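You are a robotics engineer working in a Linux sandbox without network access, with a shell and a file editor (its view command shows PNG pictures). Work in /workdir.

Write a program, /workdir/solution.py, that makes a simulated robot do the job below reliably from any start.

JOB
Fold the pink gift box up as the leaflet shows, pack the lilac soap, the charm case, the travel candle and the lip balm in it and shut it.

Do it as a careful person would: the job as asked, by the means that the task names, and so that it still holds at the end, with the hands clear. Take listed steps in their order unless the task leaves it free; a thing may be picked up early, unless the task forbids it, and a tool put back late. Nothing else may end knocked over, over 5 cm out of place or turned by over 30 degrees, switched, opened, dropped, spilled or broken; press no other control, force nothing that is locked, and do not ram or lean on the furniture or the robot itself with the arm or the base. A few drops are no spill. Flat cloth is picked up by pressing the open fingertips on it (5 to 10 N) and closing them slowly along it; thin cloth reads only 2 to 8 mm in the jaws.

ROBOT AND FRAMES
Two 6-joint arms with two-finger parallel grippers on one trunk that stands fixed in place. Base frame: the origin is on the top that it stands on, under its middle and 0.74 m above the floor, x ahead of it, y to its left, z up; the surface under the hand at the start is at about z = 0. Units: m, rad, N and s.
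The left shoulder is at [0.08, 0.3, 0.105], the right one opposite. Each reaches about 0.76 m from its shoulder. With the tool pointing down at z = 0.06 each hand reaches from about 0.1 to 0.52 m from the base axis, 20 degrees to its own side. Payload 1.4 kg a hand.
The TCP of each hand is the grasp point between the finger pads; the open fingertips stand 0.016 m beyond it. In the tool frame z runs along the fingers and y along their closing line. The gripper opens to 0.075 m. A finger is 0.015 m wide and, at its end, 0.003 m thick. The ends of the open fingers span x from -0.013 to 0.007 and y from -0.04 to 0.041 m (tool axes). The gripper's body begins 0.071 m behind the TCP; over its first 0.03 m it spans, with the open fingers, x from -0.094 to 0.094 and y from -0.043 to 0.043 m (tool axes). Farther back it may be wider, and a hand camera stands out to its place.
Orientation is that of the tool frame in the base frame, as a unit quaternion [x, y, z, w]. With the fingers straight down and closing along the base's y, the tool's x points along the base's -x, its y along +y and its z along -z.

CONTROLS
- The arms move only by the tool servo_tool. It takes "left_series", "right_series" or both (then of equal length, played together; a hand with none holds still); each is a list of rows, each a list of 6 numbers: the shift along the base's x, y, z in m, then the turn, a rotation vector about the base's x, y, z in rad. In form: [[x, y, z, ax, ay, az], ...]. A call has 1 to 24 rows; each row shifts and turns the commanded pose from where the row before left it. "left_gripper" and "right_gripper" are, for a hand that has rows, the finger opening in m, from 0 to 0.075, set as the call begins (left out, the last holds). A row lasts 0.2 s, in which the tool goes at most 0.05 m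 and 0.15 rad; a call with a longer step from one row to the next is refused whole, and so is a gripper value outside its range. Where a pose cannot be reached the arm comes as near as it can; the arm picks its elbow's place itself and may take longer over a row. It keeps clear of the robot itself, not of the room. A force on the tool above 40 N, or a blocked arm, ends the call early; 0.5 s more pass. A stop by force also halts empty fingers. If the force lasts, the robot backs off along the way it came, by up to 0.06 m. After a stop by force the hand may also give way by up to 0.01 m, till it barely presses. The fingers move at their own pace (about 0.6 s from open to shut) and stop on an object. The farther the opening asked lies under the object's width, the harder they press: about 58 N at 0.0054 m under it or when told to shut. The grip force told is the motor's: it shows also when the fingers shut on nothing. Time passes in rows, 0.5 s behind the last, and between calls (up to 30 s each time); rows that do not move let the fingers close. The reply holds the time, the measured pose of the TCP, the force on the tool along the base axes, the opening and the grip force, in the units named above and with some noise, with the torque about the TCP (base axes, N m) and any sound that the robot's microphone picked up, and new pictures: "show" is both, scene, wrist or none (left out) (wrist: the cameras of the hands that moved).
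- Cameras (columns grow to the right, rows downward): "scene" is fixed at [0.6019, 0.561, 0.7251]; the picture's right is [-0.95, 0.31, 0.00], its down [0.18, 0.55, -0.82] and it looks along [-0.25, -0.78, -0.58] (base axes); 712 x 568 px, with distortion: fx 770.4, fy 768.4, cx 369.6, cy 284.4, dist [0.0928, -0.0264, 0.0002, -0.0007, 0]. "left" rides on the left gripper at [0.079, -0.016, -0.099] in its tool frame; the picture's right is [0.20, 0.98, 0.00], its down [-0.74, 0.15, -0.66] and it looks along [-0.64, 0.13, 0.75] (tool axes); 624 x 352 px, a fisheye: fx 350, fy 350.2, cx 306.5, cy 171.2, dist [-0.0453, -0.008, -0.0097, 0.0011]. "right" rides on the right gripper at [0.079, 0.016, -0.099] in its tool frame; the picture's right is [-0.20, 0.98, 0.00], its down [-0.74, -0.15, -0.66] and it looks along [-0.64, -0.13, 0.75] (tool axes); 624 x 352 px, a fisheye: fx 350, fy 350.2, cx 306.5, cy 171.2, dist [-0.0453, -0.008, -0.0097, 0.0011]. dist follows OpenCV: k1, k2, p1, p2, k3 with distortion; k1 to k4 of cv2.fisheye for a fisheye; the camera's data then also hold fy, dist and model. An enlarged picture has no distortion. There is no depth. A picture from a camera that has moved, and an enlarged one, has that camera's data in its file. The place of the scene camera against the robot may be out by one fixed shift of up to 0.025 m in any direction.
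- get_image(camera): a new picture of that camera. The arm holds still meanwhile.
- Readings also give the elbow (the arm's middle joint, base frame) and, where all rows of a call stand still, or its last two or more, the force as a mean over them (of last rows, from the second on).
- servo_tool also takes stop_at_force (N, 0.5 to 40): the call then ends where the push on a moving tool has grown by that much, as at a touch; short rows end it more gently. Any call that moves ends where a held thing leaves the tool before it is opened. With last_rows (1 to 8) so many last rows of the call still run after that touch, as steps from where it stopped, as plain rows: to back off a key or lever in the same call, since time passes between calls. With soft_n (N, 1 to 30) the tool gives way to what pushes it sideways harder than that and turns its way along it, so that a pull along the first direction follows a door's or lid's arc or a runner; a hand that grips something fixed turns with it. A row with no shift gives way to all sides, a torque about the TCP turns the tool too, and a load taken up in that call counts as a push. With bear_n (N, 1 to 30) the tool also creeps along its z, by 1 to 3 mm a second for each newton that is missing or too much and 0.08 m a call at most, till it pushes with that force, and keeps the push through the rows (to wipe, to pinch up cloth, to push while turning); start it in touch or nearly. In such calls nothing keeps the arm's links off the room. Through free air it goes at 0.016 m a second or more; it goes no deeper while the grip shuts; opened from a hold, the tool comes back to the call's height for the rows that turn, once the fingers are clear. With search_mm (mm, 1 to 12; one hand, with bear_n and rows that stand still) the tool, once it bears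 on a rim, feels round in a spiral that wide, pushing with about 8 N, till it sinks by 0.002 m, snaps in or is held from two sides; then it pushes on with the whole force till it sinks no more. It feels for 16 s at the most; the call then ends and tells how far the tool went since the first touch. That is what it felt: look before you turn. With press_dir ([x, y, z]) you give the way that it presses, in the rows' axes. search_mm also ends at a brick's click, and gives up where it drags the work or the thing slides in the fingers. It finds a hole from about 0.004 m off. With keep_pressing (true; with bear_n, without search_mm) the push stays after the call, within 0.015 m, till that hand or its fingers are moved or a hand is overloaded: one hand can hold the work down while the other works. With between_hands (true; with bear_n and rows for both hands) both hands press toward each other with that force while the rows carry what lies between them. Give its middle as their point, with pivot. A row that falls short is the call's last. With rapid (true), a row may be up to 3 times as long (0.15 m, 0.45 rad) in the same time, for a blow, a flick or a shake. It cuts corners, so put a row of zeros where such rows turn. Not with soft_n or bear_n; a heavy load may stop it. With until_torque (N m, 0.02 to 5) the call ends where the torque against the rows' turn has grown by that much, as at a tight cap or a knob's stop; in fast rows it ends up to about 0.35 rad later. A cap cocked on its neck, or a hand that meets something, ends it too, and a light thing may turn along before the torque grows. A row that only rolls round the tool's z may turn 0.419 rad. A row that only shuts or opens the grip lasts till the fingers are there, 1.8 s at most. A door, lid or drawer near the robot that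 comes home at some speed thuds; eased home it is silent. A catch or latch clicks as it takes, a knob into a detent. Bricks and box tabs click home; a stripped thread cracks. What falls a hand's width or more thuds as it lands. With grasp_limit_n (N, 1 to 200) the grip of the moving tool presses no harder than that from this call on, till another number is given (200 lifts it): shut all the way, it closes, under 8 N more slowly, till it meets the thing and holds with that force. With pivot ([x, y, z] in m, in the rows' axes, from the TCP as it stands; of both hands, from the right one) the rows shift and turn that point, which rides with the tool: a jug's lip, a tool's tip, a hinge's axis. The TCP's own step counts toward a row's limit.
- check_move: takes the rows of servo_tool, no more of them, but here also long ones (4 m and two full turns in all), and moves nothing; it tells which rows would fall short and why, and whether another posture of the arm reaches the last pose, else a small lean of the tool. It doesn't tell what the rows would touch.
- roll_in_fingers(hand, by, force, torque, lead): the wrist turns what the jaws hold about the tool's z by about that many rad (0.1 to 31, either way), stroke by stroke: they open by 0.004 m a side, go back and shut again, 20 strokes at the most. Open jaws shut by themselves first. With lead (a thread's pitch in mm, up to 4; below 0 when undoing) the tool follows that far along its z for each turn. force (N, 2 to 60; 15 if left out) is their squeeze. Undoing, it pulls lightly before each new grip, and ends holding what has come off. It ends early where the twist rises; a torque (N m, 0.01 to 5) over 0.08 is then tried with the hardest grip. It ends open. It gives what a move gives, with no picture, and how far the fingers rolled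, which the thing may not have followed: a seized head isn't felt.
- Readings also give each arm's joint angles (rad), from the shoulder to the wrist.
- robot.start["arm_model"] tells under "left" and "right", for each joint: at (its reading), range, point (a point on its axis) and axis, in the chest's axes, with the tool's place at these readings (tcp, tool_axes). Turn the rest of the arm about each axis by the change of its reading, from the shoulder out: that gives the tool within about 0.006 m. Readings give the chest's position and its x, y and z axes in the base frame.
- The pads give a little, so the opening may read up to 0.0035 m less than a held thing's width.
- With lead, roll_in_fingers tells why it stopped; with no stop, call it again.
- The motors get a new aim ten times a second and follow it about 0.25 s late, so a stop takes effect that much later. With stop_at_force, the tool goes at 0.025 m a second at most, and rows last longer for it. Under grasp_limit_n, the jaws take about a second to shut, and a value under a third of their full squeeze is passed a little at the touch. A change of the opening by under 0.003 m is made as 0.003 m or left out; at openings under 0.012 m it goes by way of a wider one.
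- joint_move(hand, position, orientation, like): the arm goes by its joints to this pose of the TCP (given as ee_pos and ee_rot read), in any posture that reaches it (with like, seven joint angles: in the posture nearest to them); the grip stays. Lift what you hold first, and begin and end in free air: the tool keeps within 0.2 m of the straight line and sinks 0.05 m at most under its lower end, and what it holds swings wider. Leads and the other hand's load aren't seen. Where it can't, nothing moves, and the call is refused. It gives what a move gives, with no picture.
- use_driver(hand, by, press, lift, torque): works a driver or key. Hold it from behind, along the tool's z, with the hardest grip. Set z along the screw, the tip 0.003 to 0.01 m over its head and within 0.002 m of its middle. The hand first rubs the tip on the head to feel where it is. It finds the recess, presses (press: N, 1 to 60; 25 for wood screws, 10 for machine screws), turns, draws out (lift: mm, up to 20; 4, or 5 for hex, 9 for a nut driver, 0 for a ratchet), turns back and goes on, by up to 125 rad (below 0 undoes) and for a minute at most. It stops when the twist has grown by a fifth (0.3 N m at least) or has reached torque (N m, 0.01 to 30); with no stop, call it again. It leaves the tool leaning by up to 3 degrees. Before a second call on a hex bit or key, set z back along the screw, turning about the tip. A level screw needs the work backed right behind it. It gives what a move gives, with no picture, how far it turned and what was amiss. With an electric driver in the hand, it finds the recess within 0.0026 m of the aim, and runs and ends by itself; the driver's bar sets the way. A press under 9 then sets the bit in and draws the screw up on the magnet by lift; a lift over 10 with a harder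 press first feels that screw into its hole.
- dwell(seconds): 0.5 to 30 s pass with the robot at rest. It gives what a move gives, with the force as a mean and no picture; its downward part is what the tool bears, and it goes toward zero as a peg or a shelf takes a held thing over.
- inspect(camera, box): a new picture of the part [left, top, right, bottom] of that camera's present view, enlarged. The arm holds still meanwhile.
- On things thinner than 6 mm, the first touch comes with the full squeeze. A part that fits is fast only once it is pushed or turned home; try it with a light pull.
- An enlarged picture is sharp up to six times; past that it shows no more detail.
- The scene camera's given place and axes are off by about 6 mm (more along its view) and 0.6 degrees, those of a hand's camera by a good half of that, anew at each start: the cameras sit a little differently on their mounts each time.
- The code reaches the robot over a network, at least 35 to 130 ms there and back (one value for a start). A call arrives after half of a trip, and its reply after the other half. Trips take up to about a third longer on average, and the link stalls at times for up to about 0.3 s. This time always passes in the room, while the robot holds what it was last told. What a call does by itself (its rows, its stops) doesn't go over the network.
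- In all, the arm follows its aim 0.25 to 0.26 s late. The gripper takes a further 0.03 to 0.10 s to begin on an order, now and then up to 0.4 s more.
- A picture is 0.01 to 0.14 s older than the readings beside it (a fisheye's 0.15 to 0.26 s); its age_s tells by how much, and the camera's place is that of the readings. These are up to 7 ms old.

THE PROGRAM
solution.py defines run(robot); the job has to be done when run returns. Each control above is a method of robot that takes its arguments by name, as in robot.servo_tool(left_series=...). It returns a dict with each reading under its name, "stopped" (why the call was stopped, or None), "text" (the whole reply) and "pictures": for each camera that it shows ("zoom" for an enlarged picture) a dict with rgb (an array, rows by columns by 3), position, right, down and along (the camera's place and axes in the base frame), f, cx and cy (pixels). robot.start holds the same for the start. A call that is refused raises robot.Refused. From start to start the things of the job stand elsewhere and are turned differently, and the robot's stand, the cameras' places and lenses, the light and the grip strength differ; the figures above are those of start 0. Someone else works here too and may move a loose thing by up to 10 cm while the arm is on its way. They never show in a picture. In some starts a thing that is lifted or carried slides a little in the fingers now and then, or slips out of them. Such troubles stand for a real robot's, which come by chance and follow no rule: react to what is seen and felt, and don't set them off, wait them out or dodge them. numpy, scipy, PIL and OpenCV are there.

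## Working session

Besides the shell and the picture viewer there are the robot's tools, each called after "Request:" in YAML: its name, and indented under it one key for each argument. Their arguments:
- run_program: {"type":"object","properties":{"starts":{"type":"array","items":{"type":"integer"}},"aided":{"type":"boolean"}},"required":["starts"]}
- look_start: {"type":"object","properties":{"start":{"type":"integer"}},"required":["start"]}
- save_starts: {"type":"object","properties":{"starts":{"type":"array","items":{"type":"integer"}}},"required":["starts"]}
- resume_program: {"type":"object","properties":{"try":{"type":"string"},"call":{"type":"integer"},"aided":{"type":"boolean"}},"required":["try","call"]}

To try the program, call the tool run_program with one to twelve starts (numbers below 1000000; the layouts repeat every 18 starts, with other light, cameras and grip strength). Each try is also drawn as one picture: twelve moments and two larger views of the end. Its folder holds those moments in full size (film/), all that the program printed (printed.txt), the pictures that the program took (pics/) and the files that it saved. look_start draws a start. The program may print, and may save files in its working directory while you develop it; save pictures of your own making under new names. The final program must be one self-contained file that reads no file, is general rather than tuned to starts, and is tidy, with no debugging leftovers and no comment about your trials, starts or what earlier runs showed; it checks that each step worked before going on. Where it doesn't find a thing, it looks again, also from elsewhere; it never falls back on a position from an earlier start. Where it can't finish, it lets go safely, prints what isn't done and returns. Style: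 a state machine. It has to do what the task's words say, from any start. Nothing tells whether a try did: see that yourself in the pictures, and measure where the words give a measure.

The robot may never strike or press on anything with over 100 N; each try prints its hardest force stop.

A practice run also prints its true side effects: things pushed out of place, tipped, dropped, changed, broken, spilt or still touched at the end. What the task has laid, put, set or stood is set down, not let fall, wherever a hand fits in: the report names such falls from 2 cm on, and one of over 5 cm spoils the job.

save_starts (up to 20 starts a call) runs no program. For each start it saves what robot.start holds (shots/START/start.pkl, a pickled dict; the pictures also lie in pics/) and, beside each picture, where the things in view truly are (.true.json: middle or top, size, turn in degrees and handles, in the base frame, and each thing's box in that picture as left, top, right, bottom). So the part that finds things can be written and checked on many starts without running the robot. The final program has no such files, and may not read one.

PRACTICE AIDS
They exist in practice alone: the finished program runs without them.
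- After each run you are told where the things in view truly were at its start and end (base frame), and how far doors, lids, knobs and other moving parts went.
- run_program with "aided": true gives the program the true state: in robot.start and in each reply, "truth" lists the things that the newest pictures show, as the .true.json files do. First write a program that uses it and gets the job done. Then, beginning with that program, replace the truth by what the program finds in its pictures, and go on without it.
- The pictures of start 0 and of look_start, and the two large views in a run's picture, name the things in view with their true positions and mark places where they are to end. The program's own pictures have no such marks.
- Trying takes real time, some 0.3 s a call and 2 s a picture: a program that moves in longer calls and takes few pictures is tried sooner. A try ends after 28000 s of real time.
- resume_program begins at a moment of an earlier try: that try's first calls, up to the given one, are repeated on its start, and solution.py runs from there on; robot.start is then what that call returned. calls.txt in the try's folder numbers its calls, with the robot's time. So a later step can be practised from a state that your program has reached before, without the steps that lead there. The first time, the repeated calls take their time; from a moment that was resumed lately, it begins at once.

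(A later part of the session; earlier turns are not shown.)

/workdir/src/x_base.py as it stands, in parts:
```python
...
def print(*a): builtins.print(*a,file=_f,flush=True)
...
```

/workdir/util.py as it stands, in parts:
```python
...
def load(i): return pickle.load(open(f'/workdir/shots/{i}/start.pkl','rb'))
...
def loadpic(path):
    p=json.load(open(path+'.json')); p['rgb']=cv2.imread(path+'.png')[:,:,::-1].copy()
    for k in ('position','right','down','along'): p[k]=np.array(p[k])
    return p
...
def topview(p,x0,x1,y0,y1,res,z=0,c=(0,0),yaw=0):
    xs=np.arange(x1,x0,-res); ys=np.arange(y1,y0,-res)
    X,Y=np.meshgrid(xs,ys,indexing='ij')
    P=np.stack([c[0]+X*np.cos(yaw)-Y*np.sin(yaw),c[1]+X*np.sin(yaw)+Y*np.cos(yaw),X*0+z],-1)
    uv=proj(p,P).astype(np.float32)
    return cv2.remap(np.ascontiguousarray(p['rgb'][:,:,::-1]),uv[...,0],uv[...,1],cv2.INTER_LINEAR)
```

View /workdir/tmp/a.png

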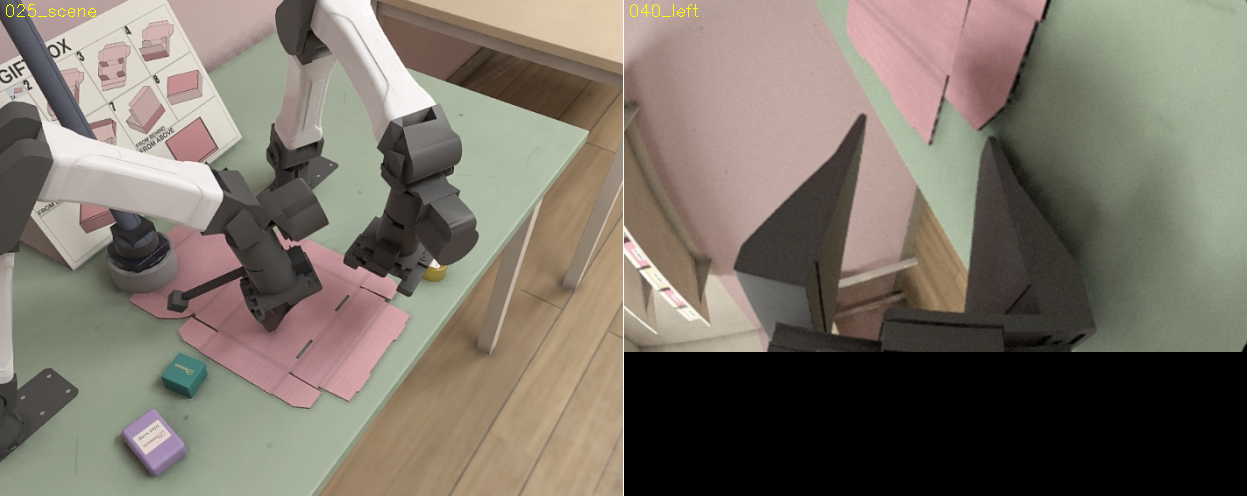

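```bash
cd /workdir && ls && cat src/x_base.py && cat mk out && cat exp/e7.py
```

```text
__pycache__
exp
kin0.py
mk
out
pics
runs
shots
show.py
solution.py
src
start0
tmp
util.py
import numpy as np, cv2, pickle
from scipy.spatial.transform import Rotation as Rot
np.set_printoptions(precision=4,suppress=True,linewidth=170)
SIDE={'left':1.0,'right':-1.0}
LIM=np.array([[-2.58,2.58],[-1.536,2.059],[0.035,3.054],[-1.536,1.536],[-1.536,1.536],[-2.059,2.059]])
def rx(a): return Rot.from_rotvec([a,0,0]).as_matrix()
def ry(a): return Rot.from_rotvec([0,a,0]).as_matrix()
def rz(a): return Rot.from_rotvec([0,0,a]).as_matrix()
def wrap(a): return (a+np.pi)%(2*np.pi)-np.pi
def unit(v):
    v=np.asarray(v,float); return v/np.linalg.norm(v)
def V(*a): return np.array(a,float)
rad=np.radians; deg=np.degrees
DOWN=np.diag([-1.,1,-1])
R0=np.array([[0,0,1],[0,1,0],[-1,0,0.]])
def ik(hand,p,R):
    w=p-0.044*R[:,0]-0.1663*R[:,2]-V(0.06,0.3*SIDE[hand],0.105)
    q1=np.arctan2(w[1],w[0]); M=rz(-q1)@R@R0.T
    yaw=np.arcsin(np.clip(M[1,0],-1,1)); pit=np.arctan2(-M[2,0],M[0,0]); roll=np.arctan2(-M[1,2],M[1,1])
    if pit<-1.5: pit+=2*np.pi
    r=np.hypot(w[0],w[1])-0.02-0.074*np.cos(pit); z=w[2]+0.074*np.sin(pit)
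    a,b=0.264,np.hypot(0.245,0.06); d=np.hypot(r,z)
    e=np.arccos(np.clip((d*d-a*a-b*b)/(2*a*b),-1,1))
    q2=np.arctan2(r,z)-np.arctan2(b*np.sin(e),a+b*np.cos(e))
    q3=e+np.arctan2(0.06,0.245)
    q4=pit-(q2+q3-np.pi/2)
    q=V(q1,q2,q3,q4,yaw,roll)
    m=min(np.min(q-LIM[:,0]),np.min(LIM[:,1]-q),(a+b-0.005-d)*5)
    return q,m
def fk(hand,q):
    R=rz(q[0]); p=V(0.06,0.3*SIDE[hand],0.105)+R@V(0.02,0,0); P=[p]
    R=R@ry(q[1]); p=p+R@V(0,0,0.264); P.append(p)
    R=R@ry(q[2]-np.pi/2); p=p+R@V(0.245,0,0.06); P.append(p)
    R=R@ry(q[3]); p=p+R@V(0.074,0,0); P.append(p)
    R=R@rz(q[4])@rx(q[5]); p=p+R@V(0.1663,0,-0.044)
    return p,R@R0,P
def myq(hand,j):
    s=-SIDE[hand]
    return V(s*j[0],j[1],j[3],j[4],-s*(j[5]-np.pi/2),s*j[6])
def frame(z,x):
    z=unit(z); x=unit(np.asarray(x,float)-z*(z@x)); return np.stack([x,np.cross(z,x),z],1)
class Bot:
    def __init__(s,robot):
        s.r=robot; s.last=robot.start; s.n=0; s.log=[]; s.T={}
        if 'left_ee_pos' not in s.last: s.last=robot.dwell(seconds=0.5); s.n+=1
        s.cmd={h:s.pose(h) for h in SIDE}; s.upd(s.last)
    def upd(s,r):
        for t in r.get('truth') or []: s.T[t['name'].replace('pink gift box ','')]=t
    def pose(s,h): return np.array(s.last[h+'_ee_pos']),Rot.from_quat(s.last[h+'_ee_rot']).as_matrix()
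    def force(s,h): return np.array(s.last[h+'_wrist_force'])
    def call(s,name,**k):
        r=getattr(s.r,name)(**k); s.n+=1; s.upd(r)
        if 'left_ee_pos' in r: s.last=r
        s.log.append((s.n,name,k,{a:b for a,b in r.items() if a!='pictures'},dict(s.cmd)))
        if r.get('stopped'): print('  !! stopped',s.n,r['stopped'])
        if name in('servo_tool','dwell','joint_move'):
            for l in r['text'].split('\n'):
                if not any(w in l[:22] for w in ('clock','ee_pos','ee_rot','wrist_force','moment','grip_width','grasp_force','joint angles','elbow:','chest','joints allow','mean force')): print('  >>',s.n,l)
        return r
    def save(s): pickle.dump(s.log,open('log.pkl','wb'))
    def pic(s,c): return s.call('get_image',camera=c)['pictures'][c]
    def zoom(s,c,box): return s.call('inspect',camera=c,box=[int(x) for x in box])['pictures']['zoom']
    def zoomat(s,P,half):
        p=s.scene; d=np.asarray(P)-p['position']; z=d@p['along']
        u=p['f']*(d@p['right'])/z+p['cx']; v=p['f']*(d@p['down'])/z+p['cy']; w=half*p['f']/z
        return s.zoom('scene',[max(0,u-w),max(0,v-w*.8),min(712,u+w),min(568,v+w*.8)])
    def path(s,step=0.03,turn=0.14,grip=None,tail=0,kw={},**ways):
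        """ways: hand -> list of (p,R) (equal length)"""
        cur={h:s.cmd[h] for h in ways}; rows={h:[] for h in ways}
        for i in range(len(next(iter(ways.values())))):
            d={}
            for h in ways:
                p,R=ways[h][i]; R=cur[h][1] if R is None else R; p=np.asarray(p,float)
                d[h]=np.r_[p-cur[h][0],Rot.from_matrix(R@cur[h][1].T).as_rotvec()]; cur[h]=(p,R)
            n=max(1,int(np.ceil(max(max(np.linalg.norm(v[:3])/step,np.linalg.norm(v[3:])/turn) for v in d.values()))))
            for h in ways: rows[h]+=[(d[h]/n).tolist()]*n
        for h in ways: rows[h]+=[[0.]*6]*tail
        N=len(rows[h]); s.cmd.update(cur)
        for i in range(0,N,24):
            k={h+'_series':rows[h][i:i+24] for h in ways}
            if grip and i==0: k.update({h+'_gripper':g for h,g in grip.items()})
            r=s.call('servo_tool',**k,**kw)
            if r['stopped'] or 'out of reach' in r['text']:
                for h in ways: s.cmd[h]=s.pose(h)
                break
        return r
    def go(s,h,p,R=None,grip=None,**k):
        return s.path(grip=None if grip is None else {h:grip},**{h:[(p,R)]},**k)
    def rep(s,h,tag=''):
        p,R=s.pose(h)
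        print(s.n,tag,h,'pos',p,'err',((p-s.cmd[h][0])*1e3).round(1),deg(Rot.from_matrix(R@s.cmd[h][1].T).as_rotvec()).round(1),'F',s.force(h),'w',s.last[h+'_grip_width'])
    def angles(s):
        b=s.T.get('pink gift box')
        print('   box',b and (b['centre'],b['yaw'],b['tilt']),{''.join(w[0] for w in n.split()):t['now'] for n,t in s.T.items() if 'now' in t and abs(t['now'])>0.4})
import builtins
_f=open('out.txt','w')
def print(*a): builtins.print(*a,file=_f,flush=True)
def touch(b,h,f=2.5,n=16,d=0.003):
    for i in range(n):
        z=b.pose(h)[0][2]; b.go(h,b.cmd[h][0]-V(0,0,d))
        if b.force(h)[2]>f and z-b.pose(h)[0][2]<0.6*d: break
    return b.pose(h)[0][2]
#!/bin/bash
cat "$@" > /workdir/solution.py; python3 -m py_compile /workdir/solution.py
#!/bin/bash
cat $(ls -d /workdir/runs/*|tail -1)/out.txt | cut -c1-${1:-150}
def run(robot):
    b=Bot(robot); b.scene=b.pic('scene'); b.angles()
    c=V(*b.T['pink gift box']['centre'][:2],0); Y=rz(rad(b.T['pink gift box']['yaw']-90))
    h='left'; g=0.05; dz=V(0,0,0)
    def P(u,v,z,tilt):
        R=Y@rx(rad(-tilt))@DOWN
        return (c+Y@V(u,v,z)-R@V(0,g/2+0.002,0.016)+dz,R)
    def A(r,th,tilt): return P(0,0.0915+r*np.cos(rad(th))+0.004*np.sin(rad(th)),0.0015+r*np.sin(rad(th))-0.003*np.cos(rad(th)),tilt)
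    b.path(left=[(V(0.369,0.265,0.08),DOWN),(V(0.369,0.265,0.024),DOWN)],grip={h:0.075},step=0.04); b.go(h,b.cmd[h][0],grip=0.04)
    b.path(left=[(V(0.369,0.265,0.05),DOWN),(V(0.3,0.55,0.05),DOWN),(V(0.3,0.55,0.024),DOWN)],step=0.045); b.go(h,b.cmd[h][0],grip=0.075)
    b.path(left=[(V(0.3,0.55,0.1),DOWN),P(0.113,0.145,0.06,62)],step=0.045)
    b.path(left=[P(0.113,0.145,0.04,62),P(0.113,0.14,0.005,62)],grip={h:g}); touch(b,h); dz=b.cmd[h][0]-P(0.113,0.14,0.0,62)[0]+V(0,0,0.003); print(dz)
    b.go(h,*P(0.113,0.112,0,62),step=0.005); b.rep(h); b.angles(); b.pic('left')
    if b.T['right front ear']['now']<3.5: return
    b.path(left=[P(0.11,0.115,0.006,55),P(0.0,0.12,0.006,55)],step=0.015); b.rep(h); b.angles(); b.pic('left')
    dz=V(0,0,0)
    for th in (25,45,70,90,110,130,150):
        tl=lambda t: max(0,55-max(0,t-30)*0.7)
        b.path(left=[A(0.031,t,tl(t)) for t in range(max(15,th-65),th+1,5)[::-2][::-1]]); b.rep(h,th); b.angles()
        if th>=130: b.pic('left')
        b.path(left=[A(0.031,t,tl(t)) for t in range(th-15,max(5,th-65),-15)]); b.rep(h); b.angles()
    b.call('dwell',seconds=3); b.angles()
    b.call('dwell',seconds=10); b.angles()
    b.zoomat(c+V(0,0.05,0.02),0.15)
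    b.save()
```

```bash
cd /workdir && cat util.py show.py && ls runs runs/014* && ls start0/pics
```

```text
import json,pickle,numpy as np,cv2
def load(i): return pickle.load(open(f'/workdir/shots/{i}/start.pkl','rb'))
def truth(i):
    T={}
    for c in ['left','right','scene']:
        for t in json.load(open(f'/workdir/shots/{i}/pics/000_{c}.true.json'))['things']: T[t['name']]=t
    return T
def loadpic(path):
    p=json.load(open(path+'.json')); p['rgb']=cv2.imread(path+'.png')[:,:,::-1].copy()
    for k in ('position','right','down','along'): p[k]=np.array(p[k])
    return p
def proj(p,P):
    P=np.asarray(P,float); d=P-p['position']
    x=d@p['right']; y=d@p['down']; z=d@p['along']
    m=p.get('model')
    if m=='fisheye':
        r=np.hypot(x,y)+1e-12; th=np.arctan2(r,z); k=p['dist']; t2=th*th
        td=th*(1+t2*(k[0]+t2*(k[1]+t2*(k[2]+t2*k[3])))); td=np.where(th>1.3,9,td); x=x/r*td; y=y/r*td
    else:
        z=np.maximum(z,1e-3); x=x/z;y=y/z
        if m=='radial':
            k1,k2,p1,p2,k3=p['dist']; r2=np.minimum(x*x+y*y,1.2); s=1+r2*(k1+r2*(k2+r2*k3))
            x,y=x*s+2*p1*x*y+p2*(r2+2*x*x),y*s+p1*(r2+2*y*y)+2*p2*x*y
    return np.stack([p['f']*x+p['cx'],p.get('fy',p['f'])*y+p['cy']],-1)
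def boxframe(T):
    c=np.array(T['pink gift box']['centre'][:2]); a=np.array(T['pink gift box inner wall']['centre'][:2])-np.array(T['pink gift box back wall']['centre'][:2])
    return c,np.arctan2(a[1],a[0])
def topview(p,x0,x1,y0,y1,res,z=0,c=(0,0),yaw=0):
    xs=np.arange(x1,x0,-res); ys=np.arange(y1,y0,-res)
    X,Y=np.meshgrid(xs,ys,indexing='ij')
    P=np.stack([c[0]+X*np.cos(yaw)-Y*np.sin(yaw),c[1]+X*np.sin(yaw)+Y*np.cos(yaw),X*0+z],-1)
    uv=proj(p,P).astype(np.float32)
    return cv2.remap(np.ascontiguousarray(p['rgb'][:,:,::-1]),uv[...,0],uv[...,1],cv2.INTER_LINEAR)
import sys,glob,cv2,numpy as np
# show.py run [cols] [width] [sel...]
r=sorted(glob.glob('/workdir/runs/*'))[-1] if sys.argv[1]=='.' else sorted(glob.glob(f'/workdir/runs/{sys.argv[1]}*'))[-1]
cols=int(sys.argv[2]); W=int(sys.argv[3])
f=[x for x in sorted(glob.glob(r+'/pics/*.png'),key=lambda s:int(s.split('/')[-1].split('_')[0])) if '/000_' not in x]
if len(sys.argv)>5: f=[x for x in f if sys.argv[5] in x]
if len(sys.argv)>4:
    s=eval('np.s_['+sys.argv[4]+']'); f=[f[i] for i in s] if isinstance(s,tuple) else f[s]
z=[]
H=max(int(W*cv2.imread(x).shape[0]/cv2.imread(x).shape[1]) for x in f)
for x in f:
    a=cv2.imread(x); a=cv2.resize(a,(W,int(W*a.shape[0]/a.shape[1])),interpolation=cv2.INTER_AREA); a=(255*(a/255.)**0.8).astype(np.uint8)
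    o=np.zeros((H,W,3),np.uint8); o[:len(a)]=a; cv2.putText(o,x.split('/')[-1][:-4],(4,16),0,0.55,(0,255,255),1); o[:,-1]=255; o[-1]=255; z.append(o)
while len(z)%cols: z.append(z[0]*0)
cv2.imwrite('/workdir/tmp/a.png',np.vstack([np.hstack(z[k:k+cols]) for k in range(0,len(z),cols)])); print(r,len(f))
runs:
002_start12
003_start5
004_start15
005_start15
006_start15
007_start15
008_start15
009_start15
010_start15
011_start15
012_start15
013_start15
014_start15

runs/014_start15:
calls.txt
film
film.png
out.txt
pics
printed.txt
solution.py
000_left.json
000_left.png
000_right.json
000_right.png
000_scene.json
000_scene.png
```

View /workdir/start0/pics/000_scene.png

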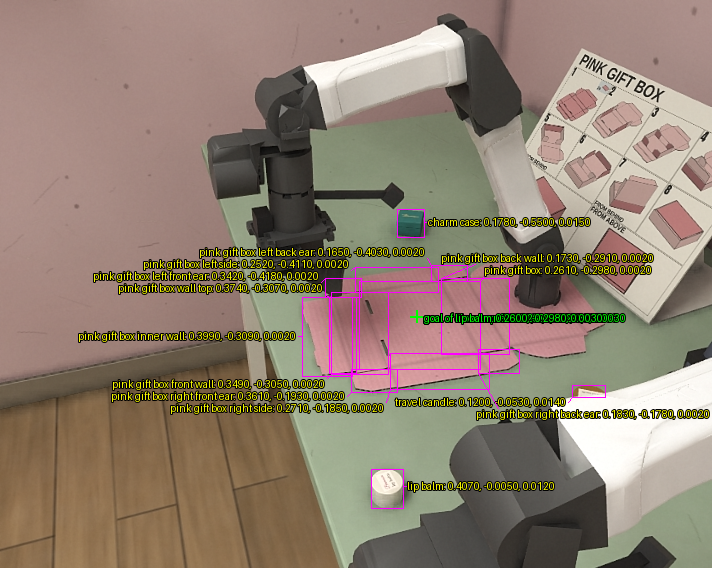

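View /workdir/runs/014_start15/film.png

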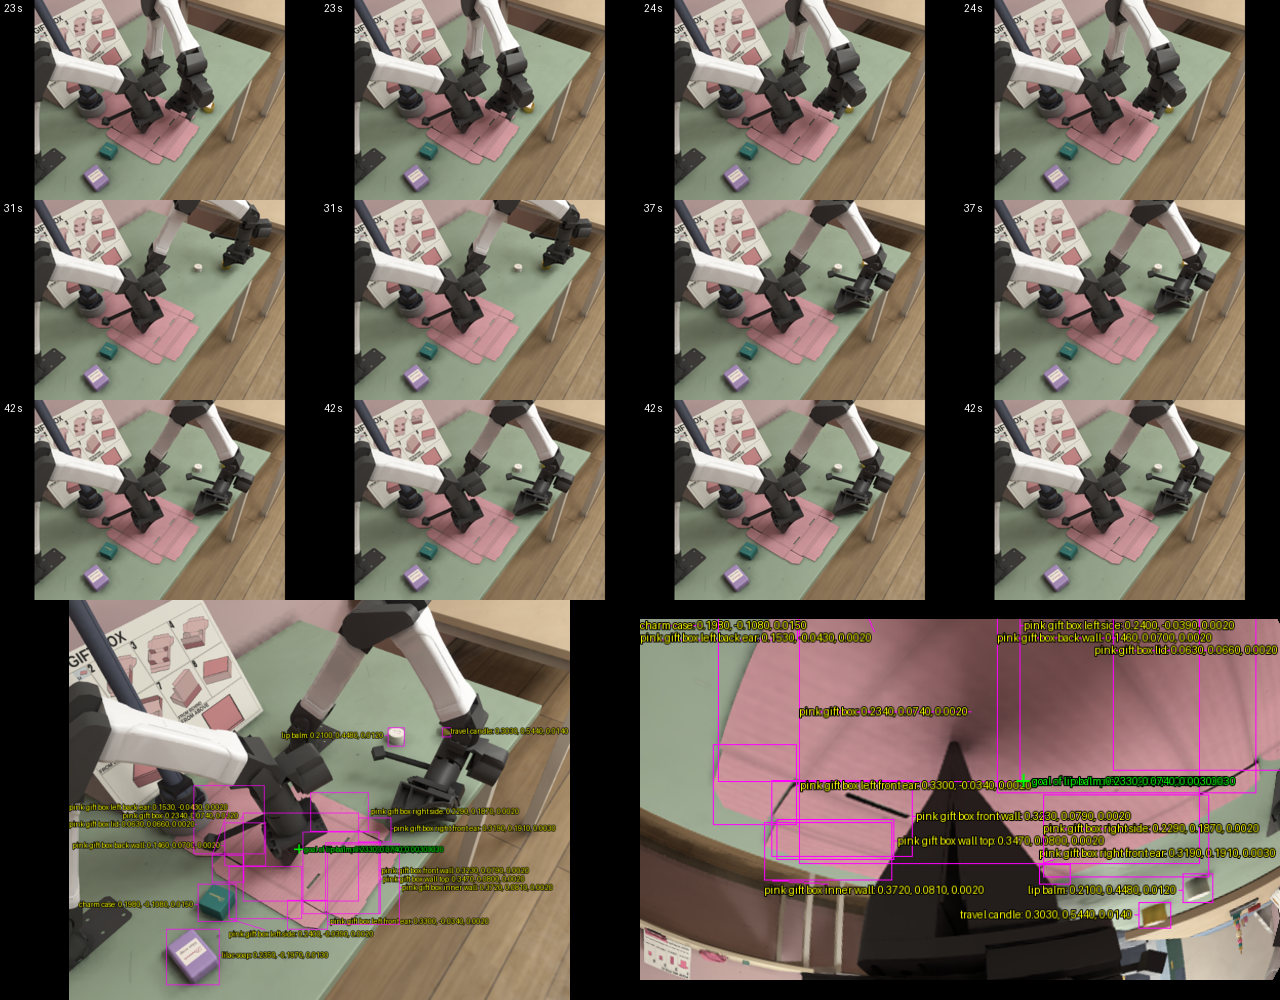

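```bash
cd /workdir && ls tmp pics runs/002*/pics runs/003*/pics; cat shots/15/pics/000_scene.true.json | python3 -c "
import json,sys
d=json.load(sys.stdin)
for k in d:
    if k!='things': print(k,d[k])
for t in d['things']: print(t)"
```

```text
pics:

runs/002_start12/pics:
000_left.json
000_left.png
000_right.json
000_right.png
000_scene.json
000_scene.png
001_zoom.json
001_zoom.png
002_zoom.json
002_zoom.png
003_zoom.json
003_zoom.png
004_zoom.json
004_zoom.png
005_zoom.json
005_zoom.png
006_zoom.json
006_zoom.png
007_zoom.json
007_zoom.png
008_zoom.json
008_zoom.png
009_zoom.json
009_zoom.png
010_zoom.json
010_zoom.png
011_zoom.json
011_zoom.png
012_zoom.json
012_zoom.png

runs/003_start5/pics:
000_left.json
000_left.png
000_right.json
000_right.png
000_scene.json
000_scene.png
001_zoom.json
001_zoom.png
002_zoom.json
002_zoom.png
003_zoom.json
003_zoom.png
004_zoom.json
004_zoom.png
005_zoom.json
005_zoom.png
006_zoom.json
006_zoom.png
007_zoom.json
007_zoom.png
008_zoom.json
008_zoom.png
009_zoom.json
009_zoom.png
010_zoom.json
010_zoom.png

tmp:
a.png
b.png
l1.png
l2.png
l3.png
m0.png
m1.png
m2.png
top.png
time_s 0.0
{'name': 'pink gift box', 'centre': [0.198, 0.074, 0.002], 'size': [0.183, 0.133, 0.003], 'yaw': 91.0, 'tilt': 0, 'foot_top_z': [0.0, 0.003], 'box': [226, 279, 390, 412]}
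{'name': 'lilac soap', 'centre': [0.235, -0.197, 0.013], 'size': [0.048, 0.072, 0.026], 'yaw': -100.0, 'tilt': 0, 'foot_top_z': [0.0, 0.026]}
{'name': 'pink gift box inside', 'top': [0.197, 0.074, 0.003], 'size': [0.156, 0.096], 'yaw': 91.0}
{'name': 'charm case', 'centre': [0.198, -0.108, 0.015], 'size': [0.042, 0.042, 0.03], 'yaw': -169.0, 'tilt': 0, 'foot_top_z': [0.0, 0.03], 'box': [183, 403, 237, 456]}
{'name': 'travel candle', 'centre': [0.369, 0.265, 0.014], 'size': [0.044, 0.044, 0.028], 'yaw': 104.0, 'tilt': 0, 'foot_top_z': [0.0, 0.028], 'box': [478, 286, 512, 322]}
{'name': 'lip balm', 'centre': [0.21, 0.448, 0.012], 'size': [0.036, 0.036, 0.024], 'yaw': -155.0, 'tilt': 0, 'foot_top_z': [0.0, 0.024], 'box': [453, 181, 476, 207]}
{'name': 'pink gift box right front ear', 'centre': [0.286, 0.189, 0.002], 'handles': [[0.307, 0.186, 0.002]], 'moves': 'turns', 'axis': [0.02, -1.0, 0.0], 'pivot': [0.259, 0.19, 0.002], 'now': -0.0, 'shut_open': [90.0, 0.0], 'box': [389, 299, 434, 334]}
{'name': 'pink gift box inner wall', 'centre': [0.336, 0.078, 0.002], 'handles': [[0.349, 0.078, 0.002]], 'moves': 'turns', 'axis': [0.02, -1.0, 0.0], 'pivot': [0.315, 0.077, 0.002], 'now': 0.0, 'shut_open': [90.0, 0.0], 'box': [341, 336, 445, 445]}
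{'name': 'pink gift box right side', 'centre': [0.196, 0.187, 0.002], 'moves': 'turns', 'axis': [1.0, 0.02, 0.0], 'pivot': [0.196, 0.166, 0.002], 'now': 0.0, 'shut_open': [90.0, 0.0], 'box': [315, 263, 406, 317]}
{'name': 'pink gift box wall top', 'centre': [0.311, 0.077, 0.002], 'moves': 'turns', 'axis': [0.02, -1.0, 0.0], 'pivot': [0.308, 0.077, 0.002], 'now': -0.0, 'shut_open': [90.0, 0.0], 'box': [337, 333, 420, 430]}
{'name': 'pink gift box front wall', 'centre': [0.287, 0.076, 0.002], 'moves': 'turns', 'axis': [0.02, -1.0, 0.0], 'pivot': [0.265, 0.076, 0.002], 'now': -0.0, 'shut_open': [90.0, 0.0], 'box': [307, 319, 418, 430]}
{'name': 'pink gift box left front ear', 'centre': [0.291, -0.036, 0.002], 'handles': [[0.312, -0.027, 0.002]], 'moves': 'turns', 'axis': [0.02, -1.0, 0.0], 'pivot': [0.264, -0.038, 0.002], 'now': -0.0, 'shut_open': [90.0, 0.0], 'box': [284, 411, 340, 451]}
{'name': 'pink gift box right back ear', 'centre': [0.108, 0.185, 0.002], 'handles': [[0.09, 0.18, 0.002]], 'moves': 'turns', 'axis': [-0.02, 1.0, 0.0], 'pivot': [0.132, 0.186, 0.002], 'now': 0.0, 'shut_open': [90.0, 0.0], 'box': [290, 254, 333, 279]}
{'name': 'pink gift box left side', 'centre': [0.201, -0.039, 0.002], 'moves': 'turns', 'axis': [-1.0, -0.02, 0.0], 'pivot': [0.201, -0.017, 0.002], 'now': 0.0, 'shut_open': [90.0, 0.0], 'box': [204, 363, 306, 436]}
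{'name': 'pink gift box back wall', 'centre': [0.11, 0.072, 0.002], 'moves': 'turns', 'axis': [-0.02, 1.0, 0.0], 'pivot': [0.132, 0.073, 0.002], 'now': -0.0, 'shut_open': [90.0, 0.0], 'box': [202, 267, 314, 363]}
{'name': 'pink gift box left back ear', 'centre': [0.113, -0.041, 0.002], 'handles': [[0.095, -0.032, 0.002]], 'moves': 'turns', 'axis': [-0.02, 1.0, 0.0], 'pivot': [0.138, -0.041, 0.002], 'now': 0.0, 'shut_open': [90.0, 0.0], 'box': [183, 348, 226, 384]}
```

```bash
cd /workdir && python3 -c "
from util import *
p=loadpic('runs/003_start5/pics/001_zoom')
a=topview(p,-0.29,0.18,-0.16,0.16,0.0005,0.003,(0.322,0.24),np.radians(26))
cv2.imwrite('tmp/top.png',a); print(a.shape)
"; python3 show.py 002 4 400
```

```text
(940, 640, 3)
/workdir/runs/002_start12 12
```

View /workdir/tmp/top.png

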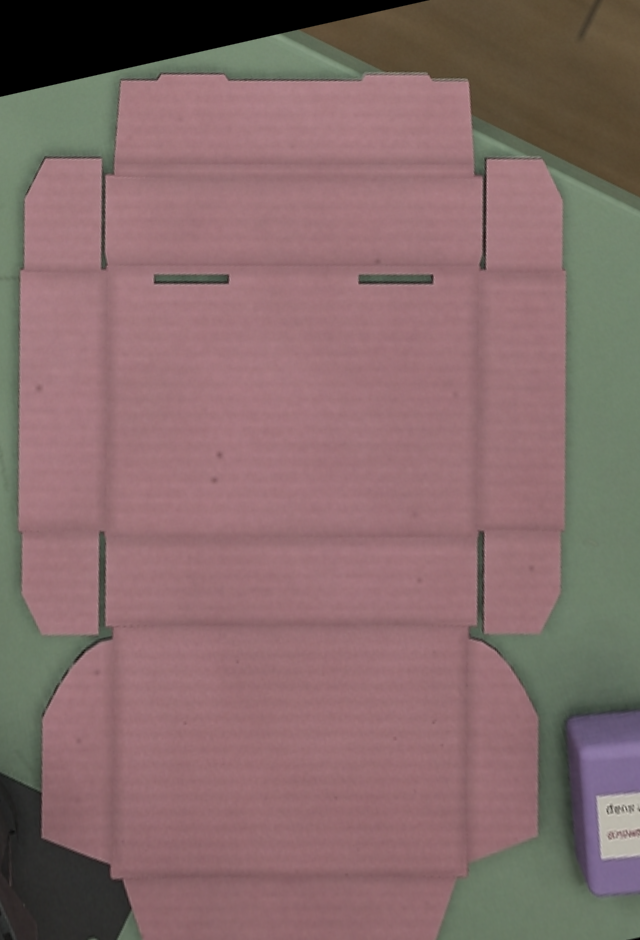

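View /workdir/tmp/a.png

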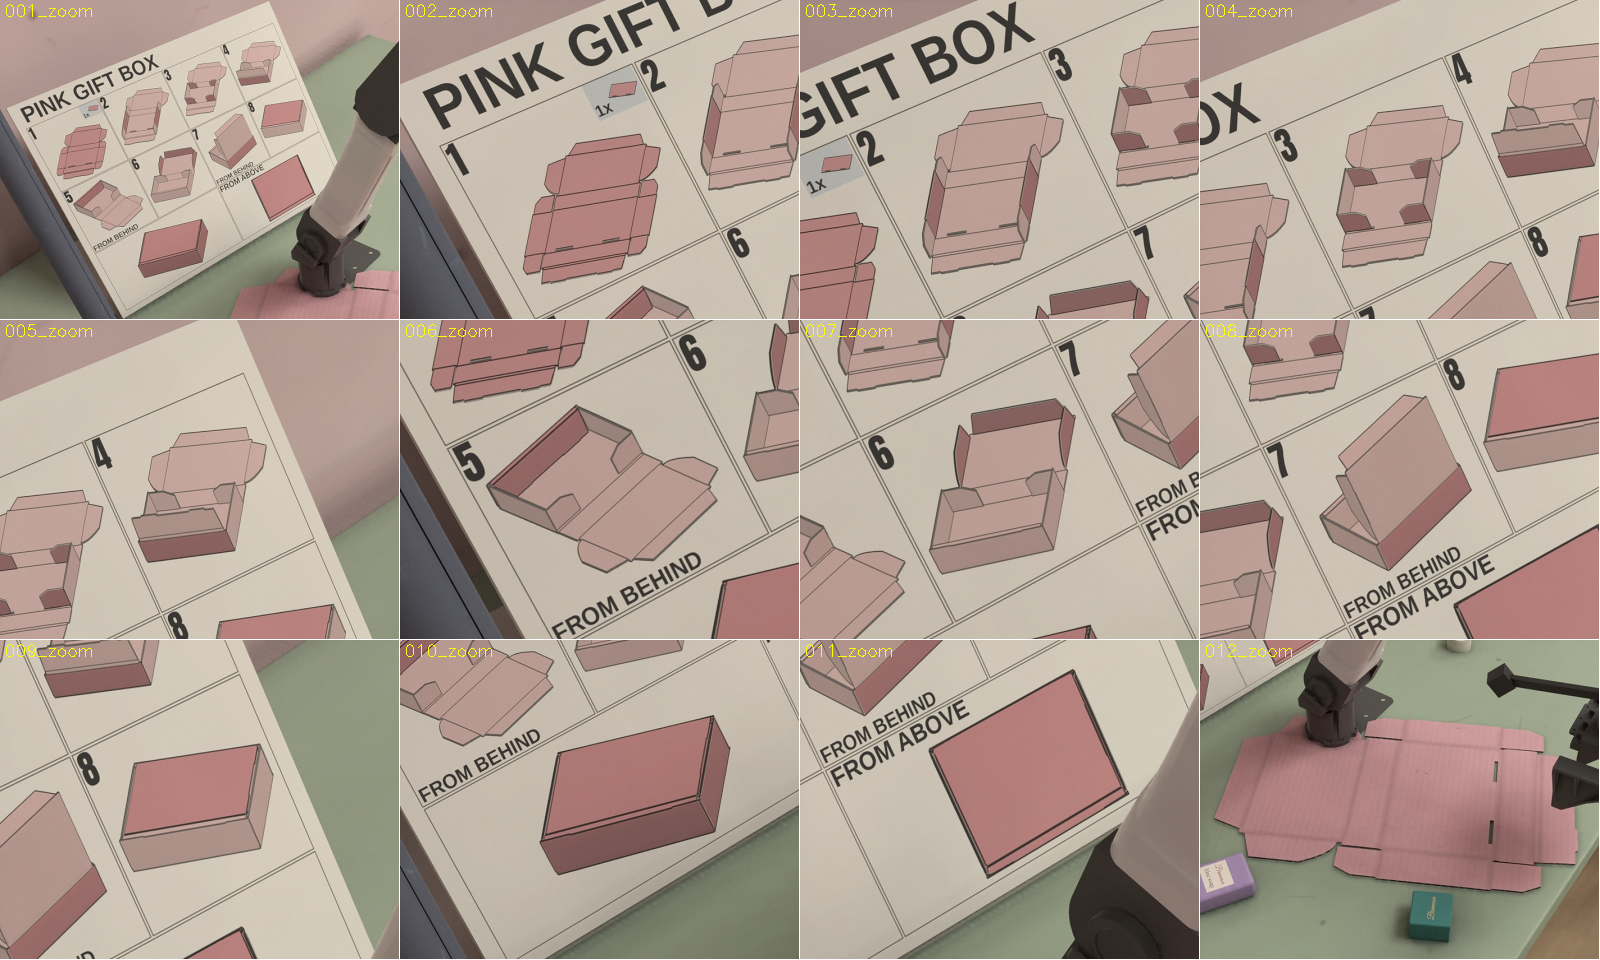

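```bash
cd /workdir && cat exp/e5.py exp/e6.py; cat runs/010_start15/calls.txt | head -5 | cut -c1-200; cat runs/014_start15/calls.txt | tail -3 | cut -c1-200; ls -la --time-style=full-iso runs | tail -5
```

```text
def run(robot):
    b=Bot(robot); b.scene=b.pic('scene')
    c=V(*b.T['pink gift box']['centre'][:2],0); b.angles()
    RR=rz(rad(60))@ry(rad(-15))@DOWN
    b.go('right',c+V(0,-0.05,0.03),RR); b.go('right',c+V(-0.002,-0.053,-0.003),step=0.01); b.rep('right')
    h='left'; g=0.04
    def P(r,th,tilt):
        RL=rx(rad(-tilt))@DOWN
        return (piv+V(0,r*np.cos(rad(th)),max(r,0.036)*np.sin(rad(th)))-RL@V(0,g/2,0.016)+dz,RL)
    piv=V(*b.T['right side']['pivot'][:2],0); dz=V(0,0,0.04)
    b.go(h,*P(0.053,0,11),grip=g); dz=V(0,0,0.003); b.go(h,*P(0.053,0,11)); touch(b,h); dz=b.cmd[h][0]-P(0.053,0,11)[0]+dz+V(0,0,0.002); print(dz)
    b.go(h,*P(0.013,0,11),step=0.007); b.rep(h)
    dz=dz+V(0,0,0.004)
    for th in (10,25,40):
        b.path(left=[P(0.013,t,11+t*0.3) for t in (th-10,th-5,th)]); b.rep(h,th); b.angles()
    b.pic('left')
    b.go(h,*P(0.07,25,25)); b.angles()
    if b.T['right side']['now']<4: return
    dz=V(0,0,0); g=0
    b.go(h,*P(0.055,2,45),grip=0); b.pic('left')
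    b.go(h,*P(0.033,4,45)); b.angles()
    for th in (45,70,90,110,130,150):
        tl=lambda t: max(0,45-max(0,t-30)*0.6)
        b.path(left=[P(0.033,t,tl(t)) for t in range(max(15,th-65),th+1,5)[::-2][::-1]]); b.rep(h,th); b.angles()
        if th>=130: b.pic('left')
        b.path(left=[P(0.036,t,tl(t)) for t in range(th-15,max(0,th-50),-15)]); b.angles()
    b.call('dwell',seconds=3); b.angles()
    b.call('dwell',seconds=10); b.angles()
    b.zoomat(c+V(0,0.05,0.02),0.15)
    b.save()
def run(robot):
    b=Bot(robot); b.scene=b.pic('scene')
    c=V(*b.T['pink gift box']['centre'][:2],0); b.angles()
    RR=rz(rad(60))@ry(rad(-15))@DOWN
    b.go('right',c+V(0,-0.05,0.03),RR); b.go('right',c+V(-0.002,-0.053,-0.008),step=0.01); b.rep('right')
    h='left'; g=0.05
    def trial(part,tilt,yaw,pit,pre):
        if part=='right side': Y=np.eye(3); L=0.0432; sh=V(0,0,0)
        else: Y=rz(rad(-90)); L=0.0543; sh=V(0,-0.005,0)
        Y=rz(rad(2))@Y; n=Y[:,1]
        piv=V(*b.T[part]['pivot'][:2],0)+sh
        R=Y@rz(rad(yaw))@rx(rad(-tilt))@ry(rad(-pit))@DOWN; off=R@V(0,g/2,0.016)
        e=piv+n*L-off
        b.path(left=[(e+0.008*n+V(0,0,0.03),R),(e+0.008*n+V(0,0,0.002),R)],grip={h:g}); touch(b,h)
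        b.path(left=[(b.cmd[h][0]+V(0,0,0.002),R),(b.cmd[h][0]+V(0,0,0.003)-n*(0.008+pre),R)],step=0.01); b.rep(h,(part,tilt,yaw,pit,pre))
        p0=b.cmd[h][0].copy(); o=[]; mx=0
        for z in (0.004,0.007,0.01,0.013,0.016,0.02,0.025,0.03,0.035):
            b.go(h,p0+V(0,0,z)-n*(L-np.sqrt(L*L-(z-0.004)**2))); a=b.T[part]['now']; o.append((a,round(float(b.pose(h)[0][2]+off[2])*1e3,1),round(float(b.force(h)@n),1),float(b.force(h)[2])))
            mx=max(a,mx)
            if a<mx-0.3 or (z>0.015 and a<1.5): break
        print(*o)
        if a>10: b.pic('left')
        b.path(left=[(b.cmd[h][0]+n*0.04,R),(b.cmd[h][0]+n*0.04+V(0,0,0.03),R)]); b.angles()
        return b.T[part]['now']>8
    trial('right front ear',8,10,5,0.02)
    for v in [(8,0,0,0.025),(8,12,5,0.025),(8,-12,-5,0.025),(5,0,8,0.025),(12,30,0,0.025),(8,70,-5,0.025),(8,0,15,0.03)]:
        if trial('right side',*v): break
    b.zoomat(c+V(0,0.05,0.02),0.15)
    b.save()
1 5.4 s servo_tool
2 6.6 s servo_tool
3 8.7 s servo_tool
4 10.1 s servo_tool
5 12.1 s servo_tool
31 40.1 s servo_tool
32 41.7 s servo_tool
33 41.8 s get_image
drwxr-xr-x  4 agent agent 4096 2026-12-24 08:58:39.827587118 +0000 010_start15
drwxr-xr-x  4 agent agent 4096 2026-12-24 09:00:30.099591149 +0000 011_start15
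drwxr-xr-x  4 agent agent 4096 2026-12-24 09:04:22.283599635 +0000 012_start15
drwxr-xr-x  4 agent agent 4096 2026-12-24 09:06:18.599603886 +0000 013_start15
drwxr-xr-x  4 agent agent 4096 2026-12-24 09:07:45.339607056 +0000 014_start15
```

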